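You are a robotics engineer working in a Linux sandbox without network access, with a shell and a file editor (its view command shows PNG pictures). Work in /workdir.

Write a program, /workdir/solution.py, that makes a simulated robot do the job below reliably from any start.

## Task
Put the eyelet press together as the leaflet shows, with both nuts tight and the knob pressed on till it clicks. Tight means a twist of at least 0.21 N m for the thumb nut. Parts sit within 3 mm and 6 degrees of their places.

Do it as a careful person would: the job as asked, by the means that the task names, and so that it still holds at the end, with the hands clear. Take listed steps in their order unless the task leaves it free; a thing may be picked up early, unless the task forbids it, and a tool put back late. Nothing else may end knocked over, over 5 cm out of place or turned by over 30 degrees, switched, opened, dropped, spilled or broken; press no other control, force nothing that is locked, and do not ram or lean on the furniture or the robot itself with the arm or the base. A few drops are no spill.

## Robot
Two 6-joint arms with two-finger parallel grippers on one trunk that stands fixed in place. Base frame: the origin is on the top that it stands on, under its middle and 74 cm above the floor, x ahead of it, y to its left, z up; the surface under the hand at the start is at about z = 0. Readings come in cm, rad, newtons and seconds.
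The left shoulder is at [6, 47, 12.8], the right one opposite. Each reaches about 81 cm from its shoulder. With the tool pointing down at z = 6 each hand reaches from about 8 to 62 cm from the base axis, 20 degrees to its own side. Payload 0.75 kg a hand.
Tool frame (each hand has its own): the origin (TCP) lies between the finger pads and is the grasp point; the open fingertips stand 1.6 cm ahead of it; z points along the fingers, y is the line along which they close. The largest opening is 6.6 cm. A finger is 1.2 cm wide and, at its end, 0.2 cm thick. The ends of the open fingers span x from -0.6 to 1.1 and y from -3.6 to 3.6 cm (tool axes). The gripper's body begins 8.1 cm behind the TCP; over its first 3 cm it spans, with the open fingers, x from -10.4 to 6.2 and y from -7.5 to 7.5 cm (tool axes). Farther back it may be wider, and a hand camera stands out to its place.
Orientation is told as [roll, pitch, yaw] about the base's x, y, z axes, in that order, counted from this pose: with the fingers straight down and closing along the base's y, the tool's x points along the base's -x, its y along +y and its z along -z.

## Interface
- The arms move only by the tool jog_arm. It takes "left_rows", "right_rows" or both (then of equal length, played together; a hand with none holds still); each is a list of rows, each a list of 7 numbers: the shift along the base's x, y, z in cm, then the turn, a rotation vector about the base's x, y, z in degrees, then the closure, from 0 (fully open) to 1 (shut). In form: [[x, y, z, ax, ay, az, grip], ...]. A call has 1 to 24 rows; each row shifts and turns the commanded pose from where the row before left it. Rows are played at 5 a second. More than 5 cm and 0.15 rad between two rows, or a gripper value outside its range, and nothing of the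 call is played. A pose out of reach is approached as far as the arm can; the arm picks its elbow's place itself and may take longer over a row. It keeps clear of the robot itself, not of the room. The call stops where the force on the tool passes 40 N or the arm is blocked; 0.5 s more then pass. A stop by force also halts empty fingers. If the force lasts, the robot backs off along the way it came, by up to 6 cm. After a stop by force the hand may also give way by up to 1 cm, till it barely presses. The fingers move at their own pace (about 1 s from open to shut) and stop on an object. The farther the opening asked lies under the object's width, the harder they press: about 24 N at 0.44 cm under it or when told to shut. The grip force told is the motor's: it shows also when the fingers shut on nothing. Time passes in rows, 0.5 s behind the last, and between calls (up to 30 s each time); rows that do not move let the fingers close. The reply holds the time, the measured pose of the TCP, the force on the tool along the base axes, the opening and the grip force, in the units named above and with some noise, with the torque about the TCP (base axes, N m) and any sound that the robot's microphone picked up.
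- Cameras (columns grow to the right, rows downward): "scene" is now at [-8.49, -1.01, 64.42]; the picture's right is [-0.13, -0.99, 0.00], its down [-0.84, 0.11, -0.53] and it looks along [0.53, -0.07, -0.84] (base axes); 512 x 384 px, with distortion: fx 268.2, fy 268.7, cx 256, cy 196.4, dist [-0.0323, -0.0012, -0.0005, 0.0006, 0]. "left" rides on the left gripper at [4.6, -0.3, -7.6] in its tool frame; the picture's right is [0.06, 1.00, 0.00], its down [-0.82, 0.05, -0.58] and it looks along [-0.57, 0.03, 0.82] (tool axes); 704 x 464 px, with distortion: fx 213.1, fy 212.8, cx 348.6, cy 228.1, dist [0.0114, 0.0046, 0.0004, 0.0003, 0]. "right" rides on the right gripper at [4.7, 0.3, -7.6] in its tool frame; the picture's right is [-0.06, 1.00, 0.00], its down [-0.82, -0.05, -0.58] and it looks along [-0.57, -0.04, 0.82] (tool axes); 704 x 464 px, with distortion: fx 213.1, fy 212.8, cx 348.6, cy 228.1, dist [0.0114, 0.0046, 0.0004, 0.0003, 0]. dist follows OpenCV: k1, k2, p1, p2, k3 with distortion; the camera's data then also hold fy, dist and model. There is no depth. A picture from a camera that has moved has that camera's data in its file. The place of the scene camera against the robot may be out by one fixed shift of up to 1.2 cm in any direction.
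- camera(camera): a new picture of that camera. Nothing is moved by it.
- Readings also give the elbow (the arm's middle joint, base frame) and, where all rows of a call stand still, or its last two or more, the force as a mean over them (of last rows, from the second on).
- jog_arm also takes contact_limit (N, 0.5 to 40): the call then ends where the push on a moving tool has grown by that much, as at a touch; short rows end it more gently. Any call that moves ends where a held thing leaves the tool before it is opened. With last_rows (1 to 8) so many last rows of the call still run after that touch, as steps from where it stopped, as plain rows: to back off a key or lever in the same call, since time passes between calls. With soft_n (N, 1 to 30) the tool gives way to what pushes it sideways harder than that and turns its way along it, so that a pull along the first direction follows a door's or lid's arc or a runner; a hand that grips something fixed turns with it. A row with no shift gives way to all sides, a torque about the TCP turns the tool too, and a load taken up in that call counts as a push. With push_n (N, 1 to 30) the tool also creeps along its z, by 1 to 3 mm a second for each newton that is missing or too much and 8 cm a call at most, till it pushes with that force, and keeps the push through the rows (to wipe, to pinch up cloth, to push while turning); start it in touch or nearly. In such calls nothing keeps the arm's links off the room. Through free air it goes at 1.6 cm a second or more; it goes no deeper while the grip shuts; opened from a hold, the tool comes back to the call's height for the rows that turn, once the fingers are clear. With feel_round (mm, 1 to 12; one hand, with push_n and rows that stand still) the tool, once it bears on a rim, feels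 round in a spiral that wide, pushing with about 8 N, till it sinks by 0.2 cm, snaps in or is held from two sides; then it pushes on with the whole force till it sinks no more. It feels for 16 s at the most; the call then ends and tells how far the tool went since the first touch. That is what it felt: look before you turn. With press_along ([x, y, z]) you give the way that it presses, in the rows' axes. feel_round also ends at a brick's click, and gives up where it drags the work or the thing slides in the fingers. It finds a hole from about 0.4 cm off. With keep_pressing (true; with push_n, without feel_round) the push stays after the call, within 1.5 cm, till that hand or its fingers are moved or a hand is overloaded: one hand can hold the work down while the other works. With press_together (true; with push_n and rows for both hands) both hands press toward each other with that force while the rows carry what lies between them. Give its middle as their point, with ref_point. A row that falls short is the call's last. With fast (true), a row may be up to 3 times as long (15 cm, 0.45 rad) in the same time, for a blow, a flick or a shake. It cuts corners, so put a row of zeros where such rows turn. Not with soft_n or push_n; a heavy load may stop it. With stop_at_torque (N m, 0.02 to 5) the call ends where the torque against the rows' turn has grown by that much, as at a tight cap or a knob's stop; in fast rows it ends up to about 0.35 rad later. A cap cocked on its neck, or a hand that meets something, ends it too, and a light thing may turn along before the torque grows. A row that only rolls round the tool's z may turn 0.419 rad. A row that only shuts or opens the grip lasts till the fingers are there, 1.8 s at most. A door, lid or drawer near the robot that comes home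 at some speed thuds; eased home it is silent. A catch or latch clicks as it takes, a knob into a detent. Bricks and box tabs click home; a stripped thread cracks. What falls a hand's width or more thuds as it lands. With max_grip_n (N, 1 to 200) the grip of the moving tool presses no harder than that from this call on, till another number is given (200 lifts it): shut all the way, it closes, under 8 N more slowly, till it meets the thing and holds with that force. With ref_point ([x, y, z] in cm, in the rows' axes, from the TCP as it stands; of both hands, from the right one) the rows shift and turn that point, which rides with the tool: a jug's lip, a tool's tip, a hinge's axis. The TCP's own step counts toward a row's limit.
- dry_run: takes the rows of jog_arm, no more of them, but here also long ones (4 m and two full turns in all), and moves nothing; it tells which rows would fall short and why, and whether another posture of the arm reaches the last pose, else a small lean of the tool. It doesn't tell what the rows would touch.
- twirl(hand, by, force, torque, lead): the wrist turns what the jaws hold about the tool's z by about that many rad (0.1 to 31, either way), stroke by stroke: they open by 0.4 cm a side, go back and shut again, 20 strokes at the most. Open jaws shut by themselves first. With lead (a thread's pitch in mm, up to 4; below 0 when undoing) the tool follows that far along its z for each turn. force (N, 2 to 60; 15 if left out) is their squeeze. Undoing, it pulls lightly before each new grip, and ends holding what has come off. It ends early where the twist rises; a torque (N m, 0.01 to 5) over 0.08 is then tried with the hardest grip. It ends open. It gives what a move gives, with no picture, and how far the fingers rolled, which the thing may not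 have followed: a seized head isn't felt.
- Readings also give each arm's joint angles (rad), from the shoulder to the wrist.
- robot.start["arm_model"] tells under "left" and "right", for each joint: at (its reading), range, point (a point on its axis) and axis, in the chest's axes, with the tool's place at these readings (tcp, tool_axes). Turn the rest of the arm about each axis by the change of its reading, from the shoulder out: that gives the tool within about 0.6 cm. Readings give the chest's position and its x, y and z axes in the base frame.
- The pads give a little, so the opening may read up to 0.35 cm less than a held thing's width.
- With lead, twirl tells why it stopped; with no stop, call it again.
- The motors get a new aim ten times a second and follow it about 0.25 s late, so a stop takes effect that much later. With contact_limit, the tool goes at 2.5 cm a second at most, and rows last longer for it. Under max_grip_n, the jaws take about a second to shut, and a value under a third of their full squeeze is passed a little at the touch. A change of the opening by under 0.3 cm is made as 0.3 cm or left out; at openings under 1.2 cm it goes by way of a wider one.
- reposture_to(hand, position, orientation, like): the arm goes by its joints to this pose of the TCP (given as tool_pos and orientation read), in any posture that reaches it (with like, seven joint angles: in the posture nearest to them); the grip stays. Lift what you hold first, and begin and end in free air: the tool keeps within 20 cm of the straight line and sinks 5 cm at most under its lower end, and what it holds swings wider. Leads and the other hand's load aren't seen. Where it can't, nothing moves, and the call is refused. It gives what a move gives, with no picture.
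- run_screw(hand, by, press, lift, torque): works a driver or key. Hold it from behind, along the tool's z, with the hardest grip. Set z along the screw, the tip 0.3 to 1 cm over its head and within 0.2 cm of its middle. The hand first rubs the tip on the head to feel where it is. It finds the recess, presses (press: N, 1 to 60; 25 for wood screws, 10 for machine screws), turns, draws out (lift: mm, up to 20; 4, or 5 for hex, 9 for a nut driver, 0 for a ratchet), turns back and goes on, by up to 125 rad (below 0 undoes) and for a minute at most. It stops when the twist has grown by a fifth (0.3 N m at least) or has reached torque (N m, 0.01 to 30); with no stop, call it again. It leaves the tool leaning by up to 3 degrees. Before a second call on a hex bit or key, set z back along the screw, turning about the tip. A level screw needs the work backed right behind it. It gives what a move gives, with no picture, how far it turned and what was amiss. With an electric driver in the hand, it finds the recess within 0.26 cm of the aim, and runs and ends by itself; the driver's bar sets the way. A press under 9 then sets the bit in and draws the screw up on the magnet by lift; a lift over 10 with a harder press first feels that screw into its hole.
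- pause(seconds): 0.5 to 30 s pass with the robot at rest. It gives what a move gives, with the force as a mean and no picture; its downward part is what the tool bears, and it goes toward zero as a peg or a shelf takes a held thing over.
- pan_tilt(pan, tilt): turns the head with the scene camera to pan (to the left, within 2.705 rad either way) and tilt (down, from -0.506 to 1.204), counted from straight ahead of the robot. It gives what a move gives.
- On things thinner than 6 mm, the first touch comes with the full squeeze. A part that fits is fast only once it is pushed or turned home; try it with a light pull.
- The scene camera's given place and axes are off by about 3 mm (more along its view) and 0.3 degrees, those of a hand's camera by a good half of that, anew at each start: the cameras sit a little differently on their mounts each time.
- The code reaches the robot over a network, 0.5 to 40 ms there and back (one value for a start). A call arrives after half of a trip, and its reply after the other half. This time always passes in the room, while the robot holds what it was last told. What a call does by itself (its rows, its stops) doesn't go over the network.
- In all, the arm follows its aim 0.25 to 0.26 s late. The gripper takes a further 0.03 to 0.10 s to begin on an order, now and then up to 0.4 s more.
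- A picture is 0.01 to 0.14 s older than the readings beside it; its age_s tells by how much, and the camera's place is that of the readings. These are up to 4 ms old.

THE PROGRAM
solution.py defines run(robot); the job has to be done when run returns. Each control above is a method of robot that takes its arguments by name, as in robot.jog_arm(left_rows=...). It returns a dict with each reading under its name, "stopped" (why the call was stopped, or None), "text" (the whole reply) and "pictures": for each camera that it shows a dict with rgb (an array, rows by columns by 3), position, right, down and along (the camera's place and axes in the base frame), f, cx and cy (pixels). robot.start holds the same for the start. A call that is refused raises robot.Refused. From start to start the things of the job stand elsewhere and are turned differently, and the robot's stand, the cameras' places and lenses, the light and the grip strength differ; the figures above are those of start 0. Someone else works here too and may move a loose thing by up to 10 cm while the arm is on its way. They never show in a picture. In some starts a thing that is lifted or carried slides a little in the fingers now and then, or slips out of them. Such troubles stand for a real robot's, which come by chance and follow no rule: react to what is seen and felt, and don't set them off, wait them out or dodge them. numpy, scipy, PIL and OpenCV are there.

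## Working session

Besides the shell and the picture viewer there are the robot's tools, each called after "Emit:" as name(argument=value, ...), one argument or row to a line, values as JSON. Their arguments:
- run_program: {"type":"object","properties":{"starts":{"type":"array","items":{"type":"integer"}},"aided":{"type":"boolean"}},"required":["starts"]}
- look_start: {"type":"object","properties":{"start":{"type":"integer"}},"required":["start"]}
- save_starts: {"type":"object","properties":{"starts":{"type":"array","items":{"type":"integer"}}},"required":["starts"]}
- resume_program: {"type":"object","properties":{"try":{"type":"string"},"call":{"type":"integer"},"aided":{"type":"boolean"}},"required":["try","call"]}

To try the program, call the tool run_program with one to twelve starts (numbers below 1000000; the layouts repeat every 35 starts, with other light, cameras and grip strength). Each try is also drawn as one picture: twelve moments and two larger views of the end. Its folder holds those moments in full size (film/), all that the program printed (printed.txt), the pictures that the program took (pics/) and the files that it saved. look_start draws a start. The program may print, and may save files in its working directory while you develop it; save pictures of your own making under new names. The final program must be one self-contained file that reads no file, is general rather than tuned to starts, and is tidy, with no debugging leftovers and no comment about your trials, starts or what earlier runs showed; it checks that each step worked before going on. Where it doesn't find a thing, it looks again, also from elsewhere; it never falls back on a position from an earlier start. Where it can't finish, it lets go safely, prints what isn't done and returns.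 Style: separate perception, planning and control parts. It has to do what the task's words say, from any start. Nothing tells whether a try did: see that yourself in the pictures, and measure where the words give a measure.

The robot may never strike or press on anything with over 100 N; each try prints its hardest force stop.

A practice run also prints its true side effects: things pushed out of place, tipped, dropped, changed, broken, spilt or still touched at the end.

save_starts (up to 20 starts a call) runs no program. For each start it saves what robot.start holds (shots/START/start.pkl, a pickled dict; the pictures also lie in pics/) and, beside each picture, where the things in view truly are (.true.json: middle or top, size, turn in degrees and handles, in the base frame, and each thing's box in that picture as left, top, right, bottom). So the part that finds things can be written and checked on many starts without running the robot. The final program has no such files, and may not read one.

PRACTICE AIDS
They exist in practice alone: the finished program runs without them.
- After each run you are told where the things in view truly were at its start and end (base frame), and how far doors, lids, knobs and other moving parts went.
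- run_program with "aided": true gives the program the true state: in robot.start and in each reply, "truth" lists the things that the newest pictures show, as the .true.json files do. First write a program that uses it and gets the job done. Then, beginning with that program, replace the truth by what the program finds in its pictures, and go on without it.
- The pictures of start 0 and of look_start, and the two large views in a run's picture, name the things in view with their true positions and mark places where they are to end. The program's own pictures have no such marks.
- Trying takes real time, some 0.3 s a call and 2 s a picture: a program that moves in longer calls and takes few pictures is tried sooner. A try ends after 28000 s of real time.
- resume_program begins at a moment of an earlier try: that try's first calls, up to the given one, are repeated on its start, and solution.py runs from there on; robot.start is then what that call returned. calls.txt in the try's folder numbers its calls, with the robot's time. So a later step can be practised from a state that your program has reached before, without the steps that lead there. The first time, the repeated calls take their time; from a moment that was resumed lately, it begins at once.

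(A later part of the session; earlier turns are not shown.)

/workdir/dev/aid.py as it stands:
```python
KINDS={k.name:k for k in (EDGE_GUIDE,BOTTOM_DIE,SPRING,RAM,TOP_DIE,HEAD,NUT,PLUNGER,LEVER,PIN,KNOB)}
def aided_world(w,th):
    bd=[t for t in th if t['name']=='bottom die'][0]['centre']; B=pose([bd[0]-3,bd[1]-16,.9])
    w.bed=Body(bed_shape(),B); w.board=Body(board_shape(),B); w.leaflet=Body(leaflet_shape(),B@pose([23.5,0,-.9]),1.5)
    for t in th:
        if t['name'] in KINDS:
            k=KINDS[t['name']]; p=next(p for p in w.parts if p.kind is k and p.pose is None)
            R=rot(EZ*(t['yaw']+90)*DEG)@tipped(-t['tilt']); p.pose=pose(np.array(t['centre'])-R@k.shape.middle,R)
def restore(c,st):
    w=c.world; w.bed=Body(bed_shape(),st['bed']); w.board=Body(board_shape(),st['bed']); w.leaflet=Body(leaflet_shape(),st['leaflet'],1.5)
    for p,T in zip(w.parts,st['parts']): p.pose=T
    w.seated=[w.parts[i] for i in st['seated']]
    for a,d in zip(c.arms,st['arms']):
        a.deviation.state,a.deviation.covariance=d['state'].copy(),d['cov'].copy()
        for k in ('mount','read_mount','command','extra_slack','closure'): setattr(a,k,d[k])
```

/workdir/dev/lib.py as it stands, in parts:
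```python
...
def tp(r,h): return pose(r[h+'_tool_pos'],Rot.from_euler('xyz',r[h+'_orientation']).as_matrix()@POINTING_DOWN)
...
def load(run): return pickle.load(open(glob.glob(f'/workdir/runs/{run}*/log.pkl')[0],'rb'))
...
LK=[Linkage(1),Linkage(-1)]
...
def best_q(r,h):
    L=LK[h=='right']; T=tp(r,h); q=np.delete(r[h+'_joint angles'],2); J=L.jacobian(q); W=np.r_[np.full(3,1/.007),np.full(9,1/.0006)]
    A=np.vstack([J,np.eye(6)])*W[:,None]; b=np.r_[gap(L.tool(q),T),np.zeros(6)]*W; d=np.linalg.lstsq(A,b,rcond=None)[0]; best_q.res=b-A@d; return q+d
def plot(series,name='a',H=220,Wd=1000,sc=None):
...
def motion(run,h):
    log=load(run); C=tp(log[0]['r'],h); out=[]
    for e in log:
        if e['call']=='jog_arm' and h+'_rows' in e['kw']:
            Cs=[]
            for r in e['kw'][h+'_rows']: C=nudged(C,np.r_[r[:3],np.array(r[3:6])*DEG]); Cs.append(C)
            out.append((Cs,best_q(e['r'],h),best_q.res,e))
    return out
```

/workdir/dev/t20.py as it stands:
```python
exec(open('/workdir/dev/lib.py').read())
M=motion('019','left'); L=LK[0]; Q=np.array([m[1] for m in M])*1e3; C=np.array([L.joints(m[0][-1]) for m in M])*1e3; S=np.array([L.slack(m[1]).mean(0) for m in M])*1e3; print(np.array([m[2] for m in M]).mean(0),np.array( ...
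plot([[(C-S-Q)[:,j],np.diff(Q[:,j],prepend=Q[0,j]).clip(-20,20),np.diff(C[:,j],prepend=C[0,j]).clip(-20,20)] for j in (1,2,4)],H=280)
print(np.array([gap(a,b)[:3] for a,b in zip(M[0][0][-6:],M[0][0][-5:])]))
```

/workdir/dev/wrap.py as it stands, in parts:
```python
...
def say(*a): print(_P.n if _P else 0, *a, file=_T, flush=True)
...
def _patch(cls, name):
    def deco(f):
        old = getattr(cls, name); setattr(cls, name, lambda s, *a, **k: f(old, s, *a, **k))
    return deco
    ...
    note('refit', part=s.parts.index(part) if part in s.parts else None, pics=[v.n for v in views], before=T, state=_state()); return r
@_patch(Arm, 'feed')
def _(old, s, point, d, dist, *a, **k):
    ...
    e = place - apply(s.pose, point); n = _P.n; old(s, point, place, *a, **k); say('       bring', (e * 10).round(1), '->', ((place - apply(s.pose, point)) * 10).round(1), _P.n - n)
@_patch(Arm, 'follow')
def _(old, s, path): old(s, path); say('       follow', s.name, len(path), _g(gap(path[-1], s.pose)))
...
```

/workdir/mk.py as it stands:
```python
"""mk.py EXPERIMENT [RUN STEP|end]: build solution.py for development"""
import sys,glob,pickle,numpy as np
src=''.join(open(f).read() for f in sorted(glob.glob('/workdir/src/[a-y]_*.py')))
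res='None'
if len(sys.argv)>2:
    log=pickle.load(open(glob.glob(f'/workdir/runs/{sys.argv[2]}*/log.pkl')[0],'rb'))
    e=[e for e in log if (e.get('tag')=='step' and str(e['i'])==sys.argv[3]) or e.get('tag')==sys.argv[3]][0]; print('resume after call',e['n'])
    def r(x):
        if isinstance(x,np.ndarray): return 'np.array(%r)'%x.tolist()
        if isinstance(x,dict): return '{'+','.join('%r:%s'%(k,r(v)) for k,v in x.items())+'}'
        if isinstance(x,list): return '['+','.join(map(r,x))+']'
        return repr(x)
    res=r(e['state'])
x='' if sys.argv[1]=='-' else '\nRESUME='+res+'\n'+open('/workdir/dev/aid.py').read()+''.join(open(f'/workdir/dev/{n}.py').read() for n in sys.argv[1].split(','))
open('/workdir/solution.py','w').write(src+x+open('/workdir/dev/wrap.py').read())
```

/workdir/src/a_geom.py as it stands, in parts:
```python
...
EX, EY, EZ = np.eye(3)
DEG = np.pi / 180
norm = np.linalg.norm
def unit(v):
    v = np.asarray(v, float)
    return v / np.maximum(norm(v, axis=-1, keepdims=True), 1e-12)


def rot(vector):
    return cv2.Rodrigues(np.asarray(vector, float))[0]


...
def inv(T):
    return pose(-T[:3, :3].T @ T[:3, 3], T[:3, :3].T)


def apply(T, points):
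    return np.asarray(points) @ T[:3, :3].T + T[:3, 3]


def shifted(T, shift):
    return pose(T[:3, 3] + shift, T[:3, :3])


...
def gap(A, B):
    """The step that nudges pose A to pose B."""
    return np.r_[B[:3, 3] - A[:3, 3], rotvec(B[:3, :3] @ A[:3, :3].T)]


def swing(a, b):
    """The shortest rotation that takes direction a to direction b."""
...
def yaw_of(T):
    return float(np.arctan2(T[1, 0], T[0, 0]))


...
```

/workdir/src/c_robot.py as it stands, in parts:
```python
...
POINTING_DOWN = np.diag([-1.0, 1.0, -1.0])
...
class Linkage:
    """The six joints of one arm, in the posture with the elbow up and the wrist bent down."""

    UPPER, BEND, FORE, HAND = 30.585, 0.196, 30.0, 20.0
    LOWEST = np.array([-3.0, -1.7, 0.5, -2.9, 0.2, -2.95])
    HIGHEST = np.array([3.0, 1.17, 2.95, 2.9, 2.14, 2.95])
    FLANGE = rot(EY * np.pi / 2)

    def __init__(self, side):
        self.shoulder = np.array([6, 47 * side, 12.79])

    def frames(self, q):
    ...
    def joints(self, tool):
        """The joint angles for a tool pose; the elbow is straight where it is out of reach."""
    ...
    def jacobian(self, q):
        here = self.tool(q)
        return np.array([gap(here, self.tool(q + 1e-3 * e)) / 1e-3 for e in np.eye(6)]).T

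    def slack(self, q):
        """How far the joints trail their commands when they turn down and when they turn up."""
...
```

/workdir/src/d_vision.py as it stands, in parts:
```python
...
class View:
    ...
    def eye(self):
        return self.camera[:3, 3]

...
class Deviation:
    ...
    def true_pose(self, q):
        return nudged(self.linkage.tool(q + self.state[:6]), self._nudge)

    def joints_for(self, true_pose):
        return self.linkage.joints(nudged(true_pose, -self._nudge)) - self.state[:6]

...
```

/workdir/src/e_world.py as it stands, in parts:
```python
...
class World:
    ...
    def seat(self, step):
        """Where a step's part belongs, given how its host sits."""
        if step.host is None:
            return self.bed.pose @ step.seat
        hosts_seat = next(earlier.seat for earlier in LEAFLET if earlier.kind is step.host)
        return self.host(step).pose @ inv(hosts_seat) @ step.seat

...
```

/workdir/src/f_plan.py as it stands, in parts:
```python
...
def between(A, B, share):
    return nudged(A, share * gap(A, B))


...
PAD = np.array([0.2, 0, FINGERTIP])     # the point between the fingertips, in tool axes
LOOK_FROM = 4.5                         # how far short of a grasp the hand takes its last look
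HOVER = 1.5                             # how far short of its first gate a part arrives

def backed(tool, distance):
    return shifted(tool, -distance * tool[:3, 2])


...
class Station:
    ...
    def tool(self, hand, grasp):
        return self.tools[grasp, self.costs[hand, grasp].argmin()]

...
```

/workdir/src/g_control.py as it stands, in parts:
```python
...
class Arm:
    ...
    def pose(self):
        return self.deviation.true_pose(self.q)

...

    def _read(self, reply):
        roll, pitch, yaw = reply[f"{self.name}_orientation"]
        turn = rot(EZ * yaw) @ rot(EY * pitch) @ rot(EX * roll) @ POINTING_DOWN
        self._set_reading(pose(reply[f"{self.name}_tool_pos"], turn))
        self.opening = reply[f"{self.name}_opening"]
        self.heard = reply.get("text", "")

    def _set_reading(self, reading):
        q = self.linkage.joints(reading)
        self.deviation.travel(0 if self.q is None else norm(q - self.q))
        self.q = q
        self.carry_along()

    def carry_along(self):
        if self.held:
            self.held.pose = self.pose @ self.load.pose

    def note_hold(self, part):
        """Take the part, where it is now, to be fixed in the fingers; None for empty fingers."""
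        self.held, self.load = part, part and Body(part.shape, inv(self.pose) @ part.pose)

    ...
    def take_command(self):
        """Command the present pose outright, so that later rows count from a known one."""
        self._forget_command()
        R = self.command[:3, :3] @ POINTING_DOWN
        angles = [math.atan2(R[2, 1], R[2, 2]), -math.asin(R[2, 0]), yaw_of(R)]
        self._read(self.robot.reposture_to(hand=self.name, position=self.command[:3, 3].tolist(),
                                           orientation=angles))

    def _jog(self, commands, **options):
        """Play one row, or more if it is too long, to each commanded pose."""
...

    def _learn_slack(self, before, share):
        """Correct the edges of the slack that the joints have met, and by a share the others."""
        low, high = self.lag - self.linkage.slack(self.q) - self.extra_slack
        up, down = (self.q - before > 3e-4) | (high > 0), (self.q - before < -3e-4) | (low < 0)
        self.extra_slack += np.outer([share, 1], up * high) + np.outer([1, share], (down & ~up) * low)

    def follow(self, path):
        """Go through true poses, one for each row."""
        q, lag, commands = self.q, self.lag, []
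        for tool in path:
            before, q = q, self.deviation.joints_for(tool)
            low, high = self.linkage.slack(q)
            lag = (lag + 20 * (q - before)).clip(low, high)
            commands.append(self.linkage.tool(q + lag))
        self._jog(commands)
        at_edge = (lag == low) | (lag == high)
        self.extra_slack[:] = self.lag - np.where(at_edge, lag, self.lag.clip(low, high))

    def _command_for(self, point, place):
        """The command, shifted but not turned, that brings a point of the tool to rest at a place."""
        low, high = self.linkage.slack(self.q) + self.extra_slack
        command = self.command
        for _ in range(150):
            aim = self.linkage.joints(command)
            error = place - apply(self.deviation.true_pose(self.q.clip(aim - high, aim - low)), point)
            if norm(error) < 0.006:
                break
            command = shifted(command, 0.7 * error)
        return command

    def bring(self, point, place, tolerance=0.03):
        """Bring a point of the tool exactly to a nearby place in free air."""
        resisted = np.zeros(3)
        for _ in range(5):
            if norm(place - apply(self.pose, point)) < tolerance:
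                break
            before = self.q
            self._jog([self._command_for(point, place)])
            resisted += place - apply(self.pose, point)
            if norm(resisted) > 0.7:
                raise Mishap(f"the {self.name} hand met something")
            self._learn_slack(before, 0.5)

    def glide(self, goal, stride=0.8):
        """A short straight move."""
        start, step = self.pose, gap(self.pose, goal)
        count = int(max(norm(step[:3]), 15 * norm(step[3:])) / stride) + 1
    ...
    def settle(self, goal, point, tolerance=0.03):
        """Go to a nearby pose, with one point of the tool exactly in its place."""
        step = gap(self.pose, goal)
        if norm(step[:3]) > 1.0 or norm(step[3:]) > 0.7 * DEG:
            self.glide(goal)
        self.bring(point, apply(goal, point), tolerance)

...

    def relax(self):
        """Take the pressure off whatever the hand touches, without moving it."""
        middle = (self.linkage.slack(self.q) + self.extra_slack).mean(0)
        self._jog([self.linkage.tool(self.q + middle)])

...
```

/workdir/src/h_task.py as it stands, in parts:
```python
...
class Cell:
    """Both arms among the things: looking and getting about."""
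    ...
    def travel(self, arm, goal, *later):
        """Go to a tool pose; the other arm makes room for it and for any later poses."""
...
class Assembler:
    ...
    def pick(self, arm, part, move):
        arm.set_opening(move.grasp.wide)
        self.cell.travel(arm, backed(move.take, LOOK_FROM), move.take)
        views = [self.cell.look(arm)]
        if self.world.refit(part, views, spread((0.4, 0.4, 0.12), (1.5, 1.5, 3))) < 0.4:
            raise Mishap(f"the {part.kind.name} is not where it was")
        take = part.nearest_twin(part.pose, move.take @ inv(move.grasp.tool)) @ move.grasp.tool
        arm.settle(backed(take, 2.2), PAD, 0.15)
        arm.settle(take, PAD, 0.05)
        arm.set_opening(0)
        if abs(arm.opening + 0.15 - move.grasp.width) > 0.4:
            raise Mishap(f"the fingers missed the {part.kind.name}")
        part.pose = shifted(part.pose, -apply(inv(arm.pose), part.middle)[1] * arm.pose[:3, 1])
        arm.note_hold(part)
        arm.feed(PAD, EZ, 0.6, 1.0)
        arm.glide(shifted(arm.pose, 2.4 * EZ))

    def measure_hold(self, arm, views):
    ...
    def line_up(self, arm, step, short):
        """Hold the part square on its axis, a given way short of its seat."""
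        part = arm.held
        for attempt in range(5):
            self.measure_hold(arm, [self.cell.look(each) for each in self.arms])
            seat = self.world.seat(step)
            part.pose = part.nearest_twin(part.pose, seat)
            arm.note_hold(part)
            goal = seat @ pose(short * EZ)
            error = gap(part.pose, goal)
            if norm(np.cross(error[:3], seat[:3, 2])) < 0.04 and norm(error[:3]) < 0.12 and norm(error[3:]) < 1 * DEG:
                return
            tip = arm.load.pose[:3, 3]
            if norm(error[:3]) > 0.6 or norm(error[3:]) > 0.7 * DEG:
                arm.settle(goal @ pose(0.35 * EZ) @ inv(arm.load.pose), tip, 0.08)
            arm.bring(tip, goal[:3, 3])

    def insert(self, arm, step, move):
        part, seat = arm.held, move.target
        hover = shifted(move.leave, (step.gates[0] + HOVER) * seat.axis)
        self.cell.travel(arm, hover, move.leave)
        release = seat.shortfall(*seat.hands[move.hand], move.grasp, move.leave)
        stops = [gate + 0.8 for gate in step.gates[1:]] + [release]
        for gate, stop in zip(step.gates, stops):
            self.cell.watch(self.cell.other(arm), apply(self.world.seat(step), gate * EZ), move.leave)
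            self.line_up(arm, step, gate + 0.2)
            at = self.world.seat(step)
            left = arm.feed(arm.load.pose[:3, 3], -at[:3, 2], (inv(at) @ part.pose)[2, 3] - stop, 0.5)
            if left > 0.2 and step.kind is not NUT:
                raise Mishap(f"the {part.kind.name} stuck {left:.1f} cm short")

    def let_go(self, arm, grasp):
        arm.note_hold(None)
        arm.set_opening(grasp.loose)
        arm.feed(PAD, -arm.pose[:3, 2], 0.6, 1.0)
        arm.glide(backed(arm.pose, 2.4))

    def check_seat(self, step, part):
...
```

View /workdir/view/a.png

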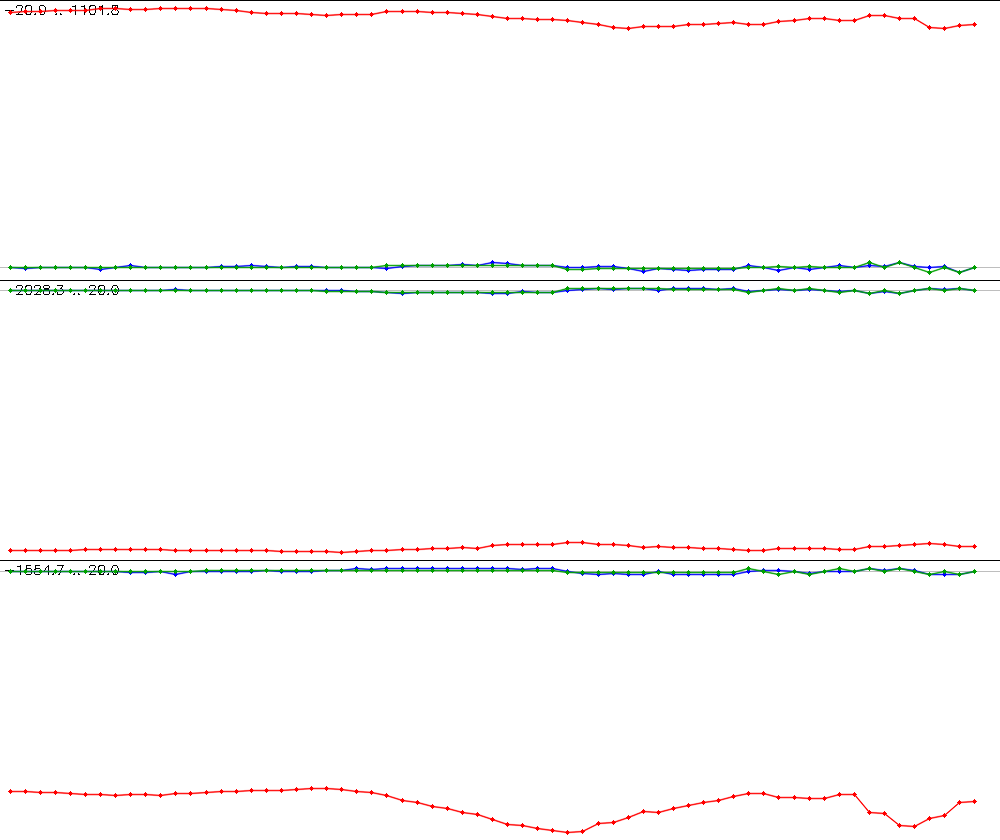

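```bash
cd /workdir && python3 - <<'EOF'
exec(open('/workdir/dev/lib.py').read())
for h in ('left','right'):
    R=[e['r'] for e in load('017_start0') if e['call']=='jog_arm' and h+'_rows' in e['kw']]
    A=np.array([LK[h=='right'].joints(tp(r,h)) for r in R]); B=np.array([np.delete(r[h+'_joint angles'],2) for r in R]); s=np.sign((A*B).sum(0)); print(s,(A-B*s).mean(0)*1e3,(A-B*s).std(0)*1e3)
EOF
```

```text
[-1.  1.  1. -1.  1. -1.] [ 0.04 -0.13 -1.18  0.07  1.24 -0.71] [0.98 0.87 1.08 0.96 1.04 1.08]
[1. 1. 1. 1. 1. 1.] [ 0.16 -0.04 -1.22 -0.21  1.11  0.99] [1.1  0.74 0.99 1.31 1.18 1.51]
```

```bash
cd /workdir && sed -i "s/q=np.delete(r\[h+'_joint angles'\],2);/q=np.delete(r[h+'_joint angles'],2)*([-1,1]*3 if h=='left' else 1);/" dev/lib.py && python3 - <<'EOF'
exec(open('/workdir/dev/lib.py').read())
from scipy.optimize import least_squares
D=[]
for s in (0,1,2):
  for h in ('left','right'):
    D+=[(h,tp(e['r'],h),np.delete(e['r'][h+'_joint angles'],2)*([-1,1]*3 if h=='left' else 1)) for e in load(f'017_start{s}') if e['call']=='jog_arm' and h+'_rows' in e['kw']]
def f(p):
    for k,L in enumerate(LK): L.UPPER,L.BEND,L.FORE,L.HAND=p[:4]; L.shoulder=np.array([p[4],p[5]*(1-2*k),p[6]])
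    return np.concatenate([gap(LK[h=='right'].tool(q),T)*[20,20,20,1e3,1e3,1e3] for h,T,q in D])
r=least_squares(f,[30.585,.196,30,20,6,47,12.79]); print(r.x.round(4).tolist(),np.sqrt(np.diag(np.linalg.inv(r.jac.T@r.jac))).round(4).tolist()); print(r.fun.reshape(-1,6).std(0)/[2,2,2,1,1,1])
R=[e['r'] for e in load('019') if e['call']=='jog_arm']; print(np.array([r['right_tool_pos']+[x*1e3 for x in r['right_orientation']+r['right_joint angles']] for r in R[-14:]]))
EOF
```

```text
[34.8348, 0.7121, 5.0949, 9.0765, 12.7488, 37.7469, 1.9974] [0.0079, 0.0001, 0.0028, 0.0045, 0.0033, 0.0036, 0.0069]
[  49.54   65.83   60.18  673.14  653.74 1006.3 ]
[[  35.87  -46.93   27.17   -5.     19.      2.      5.   -180.      0.   1625.     -5.   1717.      2.  ]
 [  35.87  -46.93   27.17   -5.     19.      2.      5.   -180.      0.   1625.     -5.   1717.      2.  ]
 [  35.87  -46.93   27.17   -5.     19.      2.      5.   -180.      0.   1625.     -5.   1717.      2.  ]
 [  35.87  -46.93   27.17   -5.     19.      2.      5.   -180.      0.   1625.     -5.   1717.      2.  ]
 [  35.87  -46.93   27.17   -5.     19.      2.      5.   -180.      0.   1625.     -5.   1717.      2.  ]
 [  35.87  -46.93   27.17   -5.     19.      2.      5.   -180.      0.   1625.     -5.   1717.      2.  ]
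 [  35.87  -46.93   27.17   -5.     19.      2.      5.   -180.      0.   1625.     -5.   1717.      2.  ]
 [  35.87  -46.93   27.17   -5.     19.      2.      5.   -180.      0.   1625.     -5.   1717.      2.  ]
 [  35.87  -46.93   27.17   -5.     19.      2.      5.   -180.      0.   1625.     -5.   1717.      2.  ]
 [  35.87  -46.93   27.17   -5.     19.      2.      5.   -180.      0.   1625.     -5.   1717.      2.  ]
 [  35.87  -46.93   27.17   -5.     19.      2.      5.   -180.      0.   1625.     -5.   1717.      2.  ]
 [  35.87  -46.93   27.17   -5.     19.      2.      5.   -180.      0.   1625.     -5.   1717.      2.  ]
 [  35.87  -46.93   27.17   -5.     19.      2.      5.   -180.      0.   1625.     -5.   1717.      2.  ]
 [  35.87  -46.93   27.17   -5.     19.      2.      5.   -180.      0.   1625.     -5.   1717.      2.  ]]
```

```bash
cd /workdir && sed -i "s/(\[-1,1\]\*3 if/([-1,1,1,-1,1,-1] if/" dev/lib.py && python3 - <<'EOF'
exec(open('/workdir/dev/lib.py').read())
from scipy.optimize import least_squares
D=[]
for s in (0,1,2):
  for h in ('left','right'):
    D+=[(h,tp(e['r'],h),np.delete(e['r'][h+'_joint angles'],2)*([-1,1,1,-1,1,-1] if h=='left' else 1)) for e in load(f'017_start{s}') if e['call']=='jog_arm' and h+'_rows' in e['kw']]
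def f(p):
    for k,L in enumerate(LK): L.UPPER,L.BEND,L.FORE,L.HAND=p[:4]; L.shoulder=np.array([p[4],p[5]*(1-2*k),p[6]])
    return np.concatenate([gap(LK[h=='right'].tool(q),T)*[20,20,20,1e3,1e3,1e3] for h,T,q in D])
r=least_squares(f,[30.585,.196,30,20,6,47,12.79]); print(r.x.round(4).tolist(),np.sqrt(np.diag(np.linalg.inv(r.jac.T@r.jac))).round(4).tolist()); print(r.fun.reshape(-1,6).std(0)/[2,2,2,1,1,1])
EOF
python3 dev/t20.py
```

```text
[30.5844, 0.1958, 30.006, 19.9744, 5.9986, 46.9995, 12.8056] [0.007, 0.0002, 0.0072, 0.005, 0.0036, 0.0041, 0.0072]
[0.21 0.2  0.28 1.16 1.1  1.24]
[-0.23  0.13  0.15 -0.44  0.15  1.14 -0.39  0.96  0.33  0.68 -0.03  1.14] [0.28 0.63 0.25 1.1  0.84 0.61 0.92 0.88 0.79 0.93 0.76 0.61]
[[-2.94 -3.06 -1.21]
 [-3.09 -2.65 -1.19]
 [-0.83 -0.63 -0.31]
 [-0.07  0.15 -3.44]
 [-0.02  0.04 -2.05]]
```

View /workdir/view/a.png

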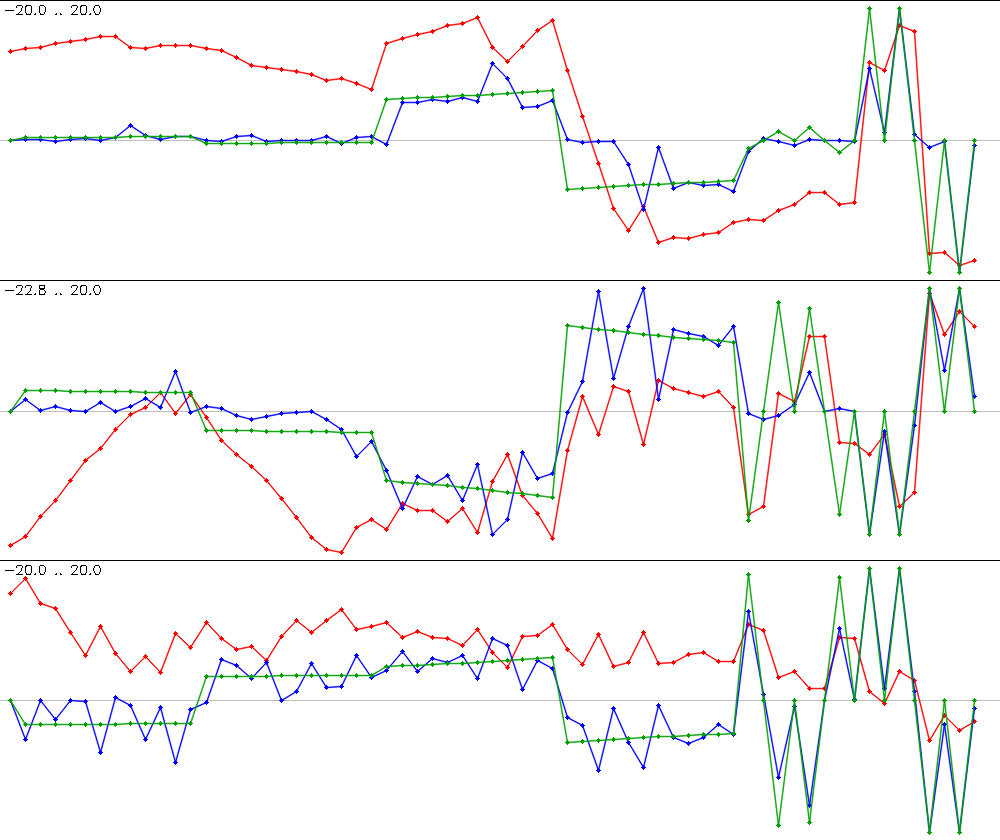

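```bash
cd /workdir && sed -i 's/UPPER, BEND, FORE, HAND = 30.585, 0.196, 30.0, 20.0/UPPER, BEND, FORE, HAND = 30.585, 0.196, 30.0, 19.98/; s/47 \* side, 12.79/47 * side, 12.8/' src/c_robot.py && cat > dev/x10.py <<'EOF'
def run(robot):
    c=Cell(robot); aided_world(c.world,robot.start['truth']); a=c.arms[0]; a.take_command()
    far=c.world.bed.pose[1,3]>-5
    c.travel(a,pose([6+(53 if far else 45)*.8,47-(53 if far else 45)*.6,9.5],rot(-EZ*37*DEG)@POINTING_DOWN)); r=unit((a.pose[:3,3]-a.linkage.shoulder)*[1,1,0]); t=np.cross(EZ,r)
    def j(*ds): a._jog([shifted(a.command,d) for d in ds])
    def rp(d):
        T=shifted(a.command,d); R=T[:3,:3]@POINTING_DOWN; q=a.linkage.joints(T)*[-1,1,1,-1,1,-1]
        a._read(robot.reposture_to(hand='left',position=T[:3,3].tolist(),orientation=[math.atan2(R[2,1],R[2,2]),-math.asin(R[2,0]),yaw_of(R)],like=np.insert(q,2,0).tolist())); a.command=T
    j(-r)
    for s,n in ((.03,20),(.1,12),(.3,6)):
        for i in range(n): j(-s*r)
    j(2*r,4.6*r); j(-r)
    for i in range(12): j(-.1*r+.2*t,-.1*r-.2*t,-.1*r+.2*t,-.1*r)
    for i in range(12): rp(-.1*r)
    for i in range(8): j(-.1*r)
EOF
python3 mk.py x10; python3 - <<'EOF'
s=open('/workdir/dev/lib.py').read()
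s=s.replace("""            out.append((Cs,best_q(e['r'],h),best_q.res,e))
""","""            out.append((Cs,best_q(e['r'],h),best_q.res,e))
        if e['call']=='reposture_to' and e['kw']['hand']==h:
            C=tp({h+'_tool_pos':e['kw']['position'],h+'_orientation':e['kw']['orientation']},h); out.append(([C],best_q(e['r'],h),best_q.res,e))
""")
open('/workdir/dev/lib.py','w').write(s)
EOF
cat > dev/t21.py <<'EOF'
exec(open('/workdir/dev/lib.py').read())
P=[]; L=LK[0]
for run in sys.argv[1:]:
    M=motion(run,'left')[2:]; r=np.array([.8,-.6,0]); t=np.cross(EZ,r); E=[]
    for Cs,q,_,e in M:
        s=L.slack(q); d=gap(Cs[-1],L.tool(q+np.where([0,0,1,0,0,0],s[1],s[0]))); E.append([d[:3]@r*10,d[2]*10,d[3:]@t*1e3])
    E=np.array(E); P+=[[E[:,0].clip(-3,3),E[:,1].clip(-3,3)],[E[:,2].clip(-12,12)]]
plot(P)
EOF
```

```text
(no output)
```

Emit:
run_program(
  starts=[0,1],
  aided=true,
)

```text
start 0: the program ran to its end; ended at 65 s after 75 calls; force stops 0; side effects: none; picture: runs/020_start0/film.png
truly, at the start (base frame, cm): bottom die middle [27.0, 13.0, 5.2], turned -90.0 degrees; edge guide middle [15.3, 32.3, 1.8], turned -54.0 degrees; return spring middle [21.7, 14.9, 3.2], turned 108.0 degrees; return spring middle [8.5, 18.6, 2.3], turned 45.0 degrees; ram bar middle [41.3, 28.5, 1.7], turned -64.0 degrees; top die middle [30.9, 33.9, 3.2], turned 144.0 degrees; press head middle [27.9, -40.6, 4.0], turned 79.0 degrees; plunger middle [29.8, 28.9, 3.4], turned 144.0 degrees; cam lever middle [36.1, -3.3, 5.5], turned 162.0 degrees; pivot pin middle [28.6, -29.0, 3.1], turned -92.0 degrees; thumb nut middle [15.4, -26.5, 1.7], turned 1.0 degrees; thumb nut middle [7.7, -24.0, 0.8], turned -30.0 degrees; lever knob middle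 [7.1, -31.8, 1.8], turned 28.0 degrees; packing card middle [52.5, 74.8, 6.4], turned 0.0 degrees; roll of pouch cloth middle [50.4, -75.0, 4.2], turned -180.0 degrees; packing card middle [52.5, 78.4, 6.4], turned 0.0 degrees
truly, at the end (base frame, cm): bottom die middle [27.0, 13.0, 5.2], turned -90.0 degrees; edge guide middle [15.3, 32.3, 1.8], turned -54.0 degrees; return spring middle [21.7, 14.9, 3.2], turned 108.0 degrees; return spring middle [8.5, 18.6, 2.3], turned 45.0 degrees; ram bar middle [41.3, 28.5, 1.7], turned -64.0 degrees; top die middle [30.9, 33.9, 3.2], turned 144.0 degrees; press head middle [27.9, -40.6, 4.0], turned 79.0 degrees; plunger middle [29.8, 28.9, 3.4], turned 144.0 degrees; cam lever middle [36.1, -3.3, 5.5], turned 162.0 degrees; pivot pin middle [28.6, -29.0, 3.1], turned -92.0 degrees; thumb nut middle [15.4, -26.5, 1.7], turned 1.0 degrees; thumb nut middle [7.7, -24.0, 0.8], turned -30.0 degrees; lever knob middle [7.1, -31.8, 1.8], turned 28.0 degrees; press kit board middle [29.0, -3.0, 2.5], turned -90.0 degrees; press leaflet middle [57.7, -7.1, 13.3], turned -92.0 degrees; press bed middle [24.0, -3.0, 8.3], turned -90.0 degrees

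start 1: the program ran to its end; ended at 64 s after 75 calls; force stops 0; side effects: none; picture: runs/020_start1/film.png
truly, at the start (base frame, cm): bottom die middle [32.0, 8.0, 5.2], turned -90.0 degrees; edge guide middle [16.2, 27.4, 1.5], turned 123.0 degrees; return spring middle [12.5, 10.1, 2.3], turned 159.0 degrees; return spring middle [29.3, 33.2, 1.1], turned 179.0 degrees; ram bar middle [38.0, 27.3, 1.7], turned 99.0 degrees; top die middle [45.1, 14.5, 3.2], turned 84.0 degrees; press head middle [40.5, -43.2, 4.0], turned 175.0 degrees; plunger middle [49.4, 14.6, 3.4], turned 22.0 degrees; cam lever middle [43.8, 5.8, 5.5], turned -107.0 degrees; pivot pin middle [33.6, -34.0, 3.1], turned -92.0 degrees; thumb nut middle [6.1, -20.0, 0.8], turned -120.0 degrees; thumb nut middle [25.1, -32.7, 1.7], turned 6.0 degrees; lever knob middle [13.3, -34.4, 1.8], turned 30.0 degrees; packing card middle [57.5, 69.8, 6.4], turned 0.0 degrees; packing card middle [57.5, 73.4, 6.4], turned 0.0 degrees; packing card middle [57.5, 77.0, 6.4], turned 0.0 degrees
truly, at the end (base frame, cm): bottom die middle [32.0, 8.0, 5.2], turned -90.0 degrees; edge guide middle [16.2, 27.4, 1.5], turned 123.0 degrees; return spring middle [12.5, 10.1, 2.3], turned 159.0 degrees; return spring middle [29.3, 33.2, 1.1], turned 179.0 degrees; ram bar middle [38.0, 27.3, 1.7], turned 99.0 degrees; top die middle [45.1, 14.5, 3.2], turned 84.0 degrees; press head middle [40.5, -43.2, 4.0], turned 175.0 degrees; plunger middle [49.4, 14.6, 3.4], turned 22.0 degrees; cam lever middle [43.8, 5.8, 5.5], turned -107.0 degrees; pivot pin middle [33.6, -34.0, 3.1], turned -92.0 degrees; thumb nut middle [6.1, -20.0, 0.8], turned -120.0 degrees; thumb nut middle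 [25.1, -32.7, 1.7], turned 6.0 degrees; lever knob middle [13.3, -34.4, 1.8], turned 30.0 degrees; press kit board middle [34.0, -8.0, 2.5], turned -90.0 degrees; press bed middle [29.0, -8.0, 8.3], turned -90.0 degrees; press leaflet middle [62.6, -7.4, 13.3], turned -89.0 degrees
```

```bash
cd /workdir && tail -5 runs/020_start*/trace.txt; python3 dev/t21.py 020_start0 020_start1
```

```text
tail: option used in invalid context -- 5
```

View /workdir/view/a.png

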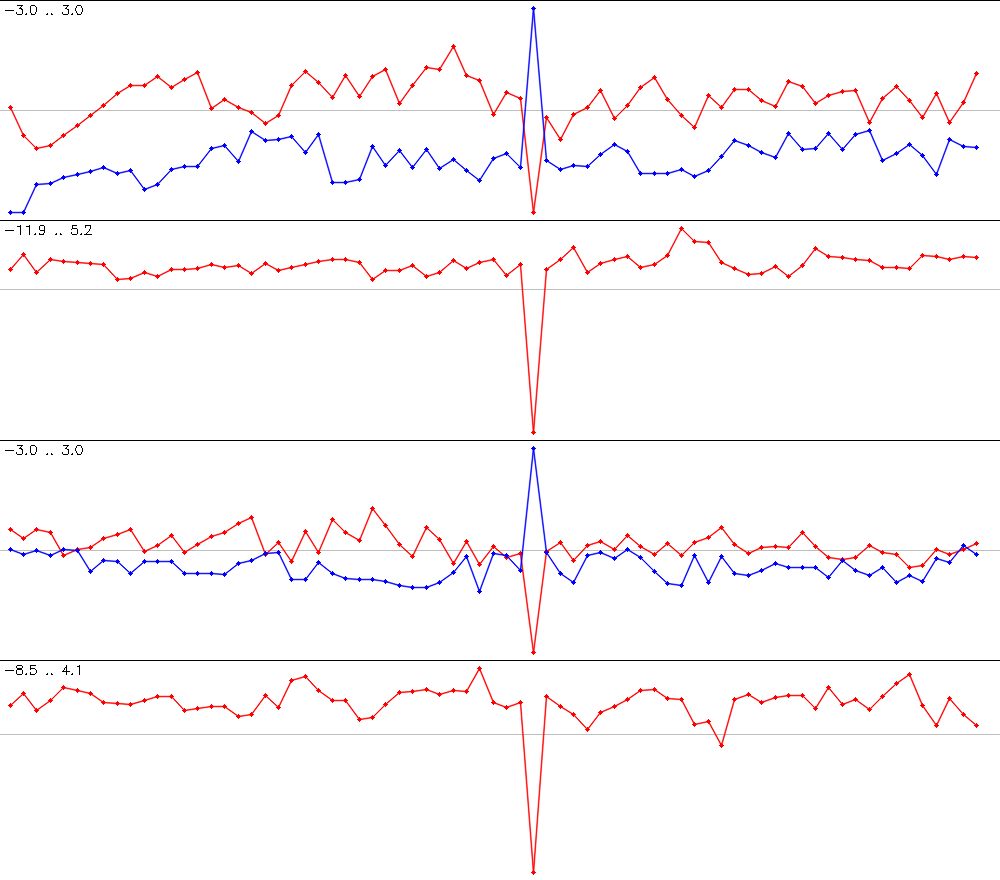

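```bash
cd /workdir && cat > dev/t22.py <<'EOF'
exec(open('/workdir/dev/lib.py').read())
P=[]; L=LK[0]
for run in sys.argv[1:]:
    M=motion(run,'left')[2:]; Q=np.array([m[1] for m in M])*1e3; C=np.array([L.joints(m[0][-1]) for m in M])*1e3; S=np.array([np.where([0,0,1,0,0,0],*L.slack(m[1])[::-1]) for m in M])*1e3
    E=(C-Q-S); E[39]=E[38]; P.append([-E[:,1],E[:,2],-E[:,4]])
    for j in (1,2,4): print(j,'%5.1f'%np.diff(C[:,j])[8],'|',' '.join('%4.1f'%x for x in np.diff(Q[:,j])[:20]))
plot(P,H=400)
EOF
python3 dev/t22.py 020_start0 020_start1
```

```text
1  -1.2 | -3.6 -4.9  0.0 -0.3 -0.2 -0.2 -0.2 -0.8 -0.3 -0.6 -0.5 -2.4 -0.2 -0.3 -5.7 -0.4 -1.9 -2.8 -1.8 -0.7
2   2.2 |  6.8  3.5 -0.1 -0.1 -0.0 -0.0 -0.0  1.9  0.1  2.8  0.4  2.5  0.1  0.6  7.9  0.5  4.7  1.8  3.9  1.2
4  -0.9 | -2.0 -0.2  1.2  0.2  0.1  0.1  0.1 -2.3  0.2 -1.8 -0.2  0.4  0.2 -0.2 -2.0 -0.3 -2.8  0.3 -1.4 -1.0
1  -1.0 | -1.2 -0.8 -0.8 -2.9 -0.5 -0.2 -0.9 -0.6 -0.3 -3.2 -0.2  0.0 -2.9 -0.1 -0.1 -0.6 -0.9 -0.4 -4.0 -0.4
2   1.5 |  2.3  0.9  1.6  3.7  0.8  2.5  0.2  1.0  1.6  3.7  0.3  0.0  5.5  0.1  0.2  1.0  0.2  0.3  5.2  0.5
4  -0.5 | -0.4 -1.1 -0.3 -0.1 -0.5 -2.4  0.1 -0.4 -1.4 -0.2  0.1  0.0 -3.5  0.1  0.1 -0.4  0.1  0.3 -0.2 -0.8
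```

View /workdir/view/a.png

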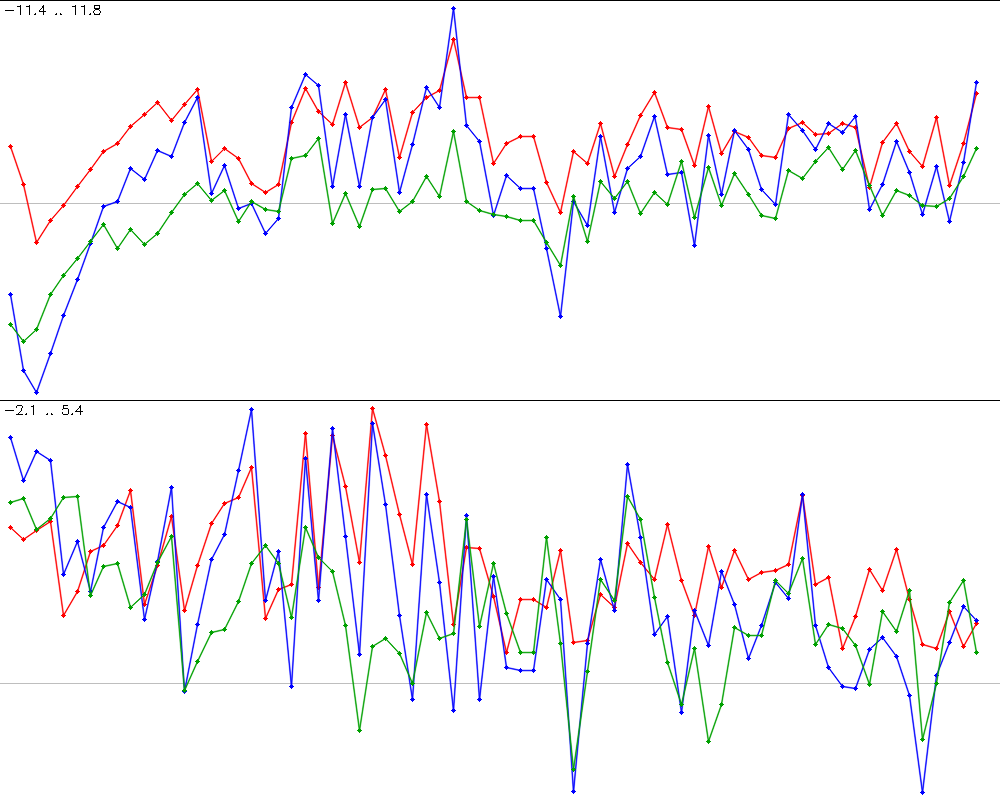

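```bash
cd /workdir && python3 - <<'EOF'
p='src/g_control.py'; s=open(p).read()
a=s.index('    def _read(self, reply):'); b=s.index('    def carry_along')
s=s[:a]+'''    def _read(self, reply):
        roll, pitch, yaw = reply[f"{self.name}_orientation"]
        turn = rot(EZ * yaw) @ rot(EY * pitch) @ rot(EX * roll) @ POINTING_DOWN
        angles = np.delete(reply[f"{self.name}_joint angles"], 2)
        angles[[0, 3, 5]] *= -self.side
        self._set_reading(pose(reply[f"{self.name}_tool_pos"], turn), angles)
        self.opening = reply[f"{self.name}_opening"]
        self.heard = reply.get("text", "")

    def _set_reading(self, tool, angles):
        """Merge the rounded readings of the tool's pose and of the joints."""
        weights = np.repeat([0.08, 1], 3)
        J = weights[:, None] * self.linkage.jacobian(angles)
        error = weights * gap(self.linkage.tool(angles), tool)
        q = angles + np.linalg.solve(J.T @ J + np.eye(6), J.T @ error)
        self.deviation.travel(0 if self.q is None else norm(q - self.q))
        self.q = q
        self.carry_along()

'''+s[b:]
a=s.index('    def _learn_slack'); b=s.index('    def relax')
s=s[:a]+'''    def follow(self, path):
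        """Go through true poses, one for each row."""
        q, lag, commands = self.q, self.lag, []
        for tool in path:
            before, q = q, self.deviation.joints_for(tool)
            low, high = self.linkage.slack(q)
            lag = (lag + 20 * (q - before)).clip(low, high)
            commands.append(self.linkage.tool(q + lag))
        self._jog(commands)
        at_edge = (lag == low) | (lag == high)
        self.extra_slack[:] = 0.8 * (self.lag - np.where(at_edge, lag, self.lag.clip(low, high)))

    def glide(self, goal, stride=0.7):
        """A short straight move."""
        start, step = self.pose, gap(self.pose, goal)
        count = int(max(norm(step[:3]), 15 * norm(step[3:])) / stride) + 1
        self.follow([between(start, goal, share) for share in np.r_[0.2, 1:count + 1] / count])

    def _command_for(self, point, place):
        """The command, shifted but not turned, that brings a point of the tool to rest at a place."""
        low, high = self.linkage.slack(self.q) + self.extra_slack
        relaxed = self.linkage.tool(self.q + (low + high) / 2)
        wrist = -self.linkage.HAND * EZ
        command = shifted(self.command, apply(relaxed, wrist) - apply(self.command, wrist))
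        for _ in range(150):
            aim = self.linkage.joints(command)
            rest = self.q.clip(aim - high, aim - low)
            error = place - apply(self.deviation.true_pose(rest), point)
            if norm(error) < 0.02:
                break
            command = shifted(command, 0.7 * error)
        return command

    def _learn_slack(self, before):
        """Correct the edges of the slack that the joints have met, and by half the other ones."""
        low, high = self.lag - self.linkage.slack(self.q) - self.extra_slack
        up = np.where(self.q - before > 7e-4, 0.5 * high, high.clip(0))
        down = np.where(before - self.q > 7e-4, 0.5 * low, low.clip(None, 0))
        self.extra_slack += [down + up / 2, up + down / 2]

    def feed(self, point, goal, direction, steer=True, patience=2, effort=0.3):
        """Move a point of the tool along a direction to a goal in small steps; returns what is left.

        It steers onto the line through the goal, or else gives way sideways. Where it sticks, it
        leans on by the effort (cm of command) and feels round that line for so many more steps.
        """
        across = swing(EZ, direction)[:, :2]
        ahead, aside, stuck = 0.0, np.zeros(2), 0
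        while True:
            here, before = apply(self.pose, point), self.q
            left = (goal - here) @ direction
            if left < 0.07 or stuck > (patience if left > 0.15 else 0):
                return left
            aside = aside * bool(stuck) + (goal - here) @ across * bool(steer or stuck)
            if stuck > 3:
                aside += 0.04 * math.sqrt(stuck - 2) * rot(EZ * 1.3 * stuck)[:2, 0]
            aside = aside.clip(-0.25, 0.25)
            stride = min(0.25 if steer else 0.5, left)
            self._jog([self._command_for(point, here + across @ aside + (stride + ahead) * direction)])
            gained = (apply(self.pose, point) - here) @ direction
            stuck = stuck + 1 if gained < 0.45 * stride else 0
            if steer and not stuck and not ahead:
                self._learn_slack(before)
            ahead = min(ahead + stride - gained, effort) if stuck else 0.0

    def ease(self, direction, distance):
        """Move off gently, then go on straight."""
        start = self.pose
        self.feed(PAD, apply(start, PAD) + 0.45 * direction, direction, effort=1.0)
        self.glide(shifted(start, distance * direction))

'''+s[b:]
open(p,'w').write(s)
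p='src/h_task.py'; s=open(p).read()
s=s.replace('''        arm.settle(backed(take, 2.2), PAD, 0.15)
        arm.settle(take, PAD, 0.05)
''','''        arm.glide(backed(take, 2.2))
        arm.glide(backed(take, 0.8))
        arm.feed(PAD, apply(take, PAD), take[:3, 2])
''').replace('''        arm.feed(PAD, EZ, 0.6, 1.0)
        arm.glide(shifted(arm.pose, 2.4 * EZ))
''','''        arm.ease(EZ, 3)
''').replace('''        arm.feed(PAD, -arm.pose[:3, 2], 0.6, 1.0)
        arm.glide(backed(arm.pose, 2.4))
''','''        arm.ease(-arm.pose[:3, 2], 3)
''')
a=s.index('            error = gap(part.pose, goal)'); b=s.index('    def insert')
s=s[:a]+'''            error = gap(part.pose, goal)
            if norm(error[:3]) < 0.35 and norm(error[3:]) < (0.8 + 0.3 * attempt) * DEG:
                return
            arm.glide(goal @ inv(arm.load.pose), 0.4)

'''+s[b:]
s=s.replace('''            self.line_up(arm, step, gate + 0.2)
            at = self.world.seat(step)
            left = arm.feed(arm.load.pose[:3, 3], -at[:3, 2], (inv(at) @ part.pose)[2, 3] - stop, 0.5)
''','''            self.line_up(arm, step, gate + 0.8)
            at, tip = self.world.seat(step), arm.load.pose[:3, 3]
            left = arm.feed(tip, apply(at, (gate - 0.4) * EZ), -at[:3, 2], patience=12)
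            if left < 0.2:
                left = arm.feed(tip, apply(at, stop * EZ), -at[:3, 2], steer=False, patience=5, effort=0.6)
''')
open(p,'w').write(s)
p='src/f_plan.py'; s=open(p).read(); s=s.replace('HOVER = 1.5 ','HOVER = 2.0 '); open(p,'w').write(s)
p='dev/wrap.py'; s=open(p).read()
a=s.index("@_patch(Arm, 'feed')"); b=s.index("@_patch(Arm, 'follow')")
s=s[:a]+'''_F = []
@_patch(Arm, '_jog')
def _(old, s, *a, **k):
    old(s, *a, **k)
    if _F: _F.append(_F[0]())
@_patch(Arm, 'feed')
def _(old, s, point, goal, d, *a, **k):
    B = np.eye(3) if abs(d[2]) > .99 else swing(EZ, -d); T = s.pose; f = lambda: '%.0f,%.0f,%.0f' % tuple((apply(s.pose, point) - goal) @ B * 100 + .0); _F[:] = [f, f()]
    try: return old(s, point, goal, d, *a, **k)
    finally: say('    feed', ' '.join(_F[1:]), '| turned', (gap(T, s.pose)[3:] / DEG).round(1)); _F.clear()
'''+s[b:]
open(p,'w').write(s)
EOF
python3 mk.py x9
```

```text
(no output)
```

Emit:
run_program(
  starts=[0],
  aided=true,
)

```text
start 0: the program ran to its end; ended at 8 s after 8 calls; force stops 0; side effects: none; picture: runs/021_start0/film.png
truly, at the start (base frame, cm): bottom die middle [27.0, 13.0, 5.2], turned -90.0 degrees; edge guide middle [15.3, 32.3, 1.8], turned -54.0 degrees; return spring middle [21.7, 14.9, 3.2], turned 108.0 degrees; return spring middle [8.5, 18.6, 2.3], turned 45.0 degrees; ram bar middle [41.3, 28.5, 1.7], turned -64.0 degrees; top die middle [30.9, 33.9, 3.2], turned 144.0 degrees; press head middle [27.9, -40.6, 4.0], turned 79.0 degrees; plunger middle [29.8, 28.9, 3.4], turned 144.0 degrees; cam lever middle [36.1, -3.3, 5.5], turned 162.0 degrees; pivot pin middle [28.6, -29.0, 3.1], turned -92.0 degrees; thumb nut middle [15.4, -26.5, 1.7],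 turned 1.0 degrees; thumb nut middle [7.7, -24.0, 0.8], turned -30.0 degrees; lever knob middle [7.1, -31.8, 1.8], turned 28.0 degrees; packing card middle [52.5, 74.8, 6.4], turned 0.0 degrees; roll of pouch cloth middle [50.4, -75.0, 4.2], turned -180.0 degrees; packing card middle [52.5, 78.4, 6.4], turned 0.0 degrees
truly, at the end (base frame, cm): bottom die middle [27.0, 13.0, 5.2], turned -90.0 degrees; edge guide middle [15.3, 32.3, 1.8], turned -54.0 degrees; return spring middle [21.7, 14.9, 3.2], turned 108.0 degrees; return spring middle [8.5, 18.6, 2.3], turned 45.0 degrees; ram bar middle [41.3, 28.5, 1.7], turned -64.0 degrees; press head middle [27.9, -40.6, 4.0], turned 79.0 degrees; plunger middle [29.8, 28.9, 3.4], turned 144.0 degrees; cam lever middle [36.1, -3.3, 5.5], turned 162.0 degrees; pivot pin middle [28.6, -29.0, 3.1], turned -92.0 degrees; thumb nut middle [15.4, -26.5, 1.7], turned 1.0 degrees; thumb nut middle [7.7, -24.0, 0.8], turned -30.0 degrees; lever knob middle [7.1, -31.8, 1.8], turned 28.0 degrees; press bed middle [24.0, -3.0, 8.3], turned -90.0 degrees; press kit board middle [29.0, -3.0, 2.5], turned -90.0 degrees; lining middle [7.9, -75.6, 1.5], its own corners [[4.1, -78.6, 0.1], [-0.9, -71.9, 0.1], [4.1, -71.7, 2.8], [16.1, -83.1, 0.1]], 31% lying open; roll of pouch cloth middle [50.4, -75.0, 4.2], turned -180.0 degrees
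line 1550, in run
    c=begin(robot); A=Assembler(c)
  File "solution.py", line 1547, in begin
    c.travel(a,pose(apply(c.world.bed.pose,[x,y*a.side,20.5]),rot(-EZ*80*DEG*a.side)@rot(-EY*10*DEG)@POINTING_DOWN)); c.look(a)
                                                                                                                      ~~~~~~^^^
  File "solution.py", line 1400, in look
    view = arm.view(self.other(arm).bodies)
  File "solution.py", line 1352, in view
    self._set_reading(camera_pose(self.picture) @ inv(self.read_mount))
    ~~~~~~~~~~~~~~~~~^^^^^^^^^^^^^^^^^^^^^^^^^^^^^^^^^^^^^^^^^^^^^^^^^^
TypeError: Arm._set_reading() missing 1 required positional argument: 'angles'
```

```bash
cd /workdir && grep -v "follow\|register" runs/021_start0/trace.txt | cut -c1-260 | head -100
```

```text
8 Traceback (most recent call last):
  File "solution.py", line 1632, in run
    try: _run(_P)
         ~~~~^^^^
  File "solution.py", line 1550, in run
    c=begin(robot); A=Assembler(c)
  File "solution.py", line 1547, in begin
    c.travel(a,pose(apply(c.world.bed.pose,[x,y*a.side,20.5]),rot(-EZ*80*DEG*a.side)@rot(-EY*10*DEG)@POINTING_DOWN)); c.look(a)
                                                                                                                      ~~~~~~^^^
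  File "solution.py", line 1400, in look
    view = arm.view(self.other(arm).bodies)
  File "solution.py", line 1352, in view
    self._set_reading(camera_pose(self.picture) @ inv(self.read_mount))
    ~~~~~~~~~~~~~~~~~^^^^^^^^^^^^^^^^^^^^^^^^^^^^^^^^^^^^^^^^^^^^^^^^^^
TypeError: Arm._set_reading() missing 1 required positional argument: 'angles'

8 END real 9 s, in calls 9 s
```

```bash
cd /workdir && sed -i 's/self._set_reading(camera_pose(self.picture) @ inv(self.read_mount))/self._set_reading(camera_pose(self.picture) @ inv(self.read_mount), self.q)/' src/g_control.py && python3 mk.py x9; cat > tr.sh <<'EOF'
#!/bin/bash
# tr.sh RUN [from to]
grep -v "follow\|register" /workdir/runs/$1*/trace.txt | awk -v a=${2:-0} -v b=${3:-99999} '$1+0>=a && $1+0<=b && $1 ~ /^[0-9]+$/ || /Error/' | sed 's/  */ /g' | cut -c1-${W:-300}
EOF
chmod +x tr.sh
```

```text
(no output)
```

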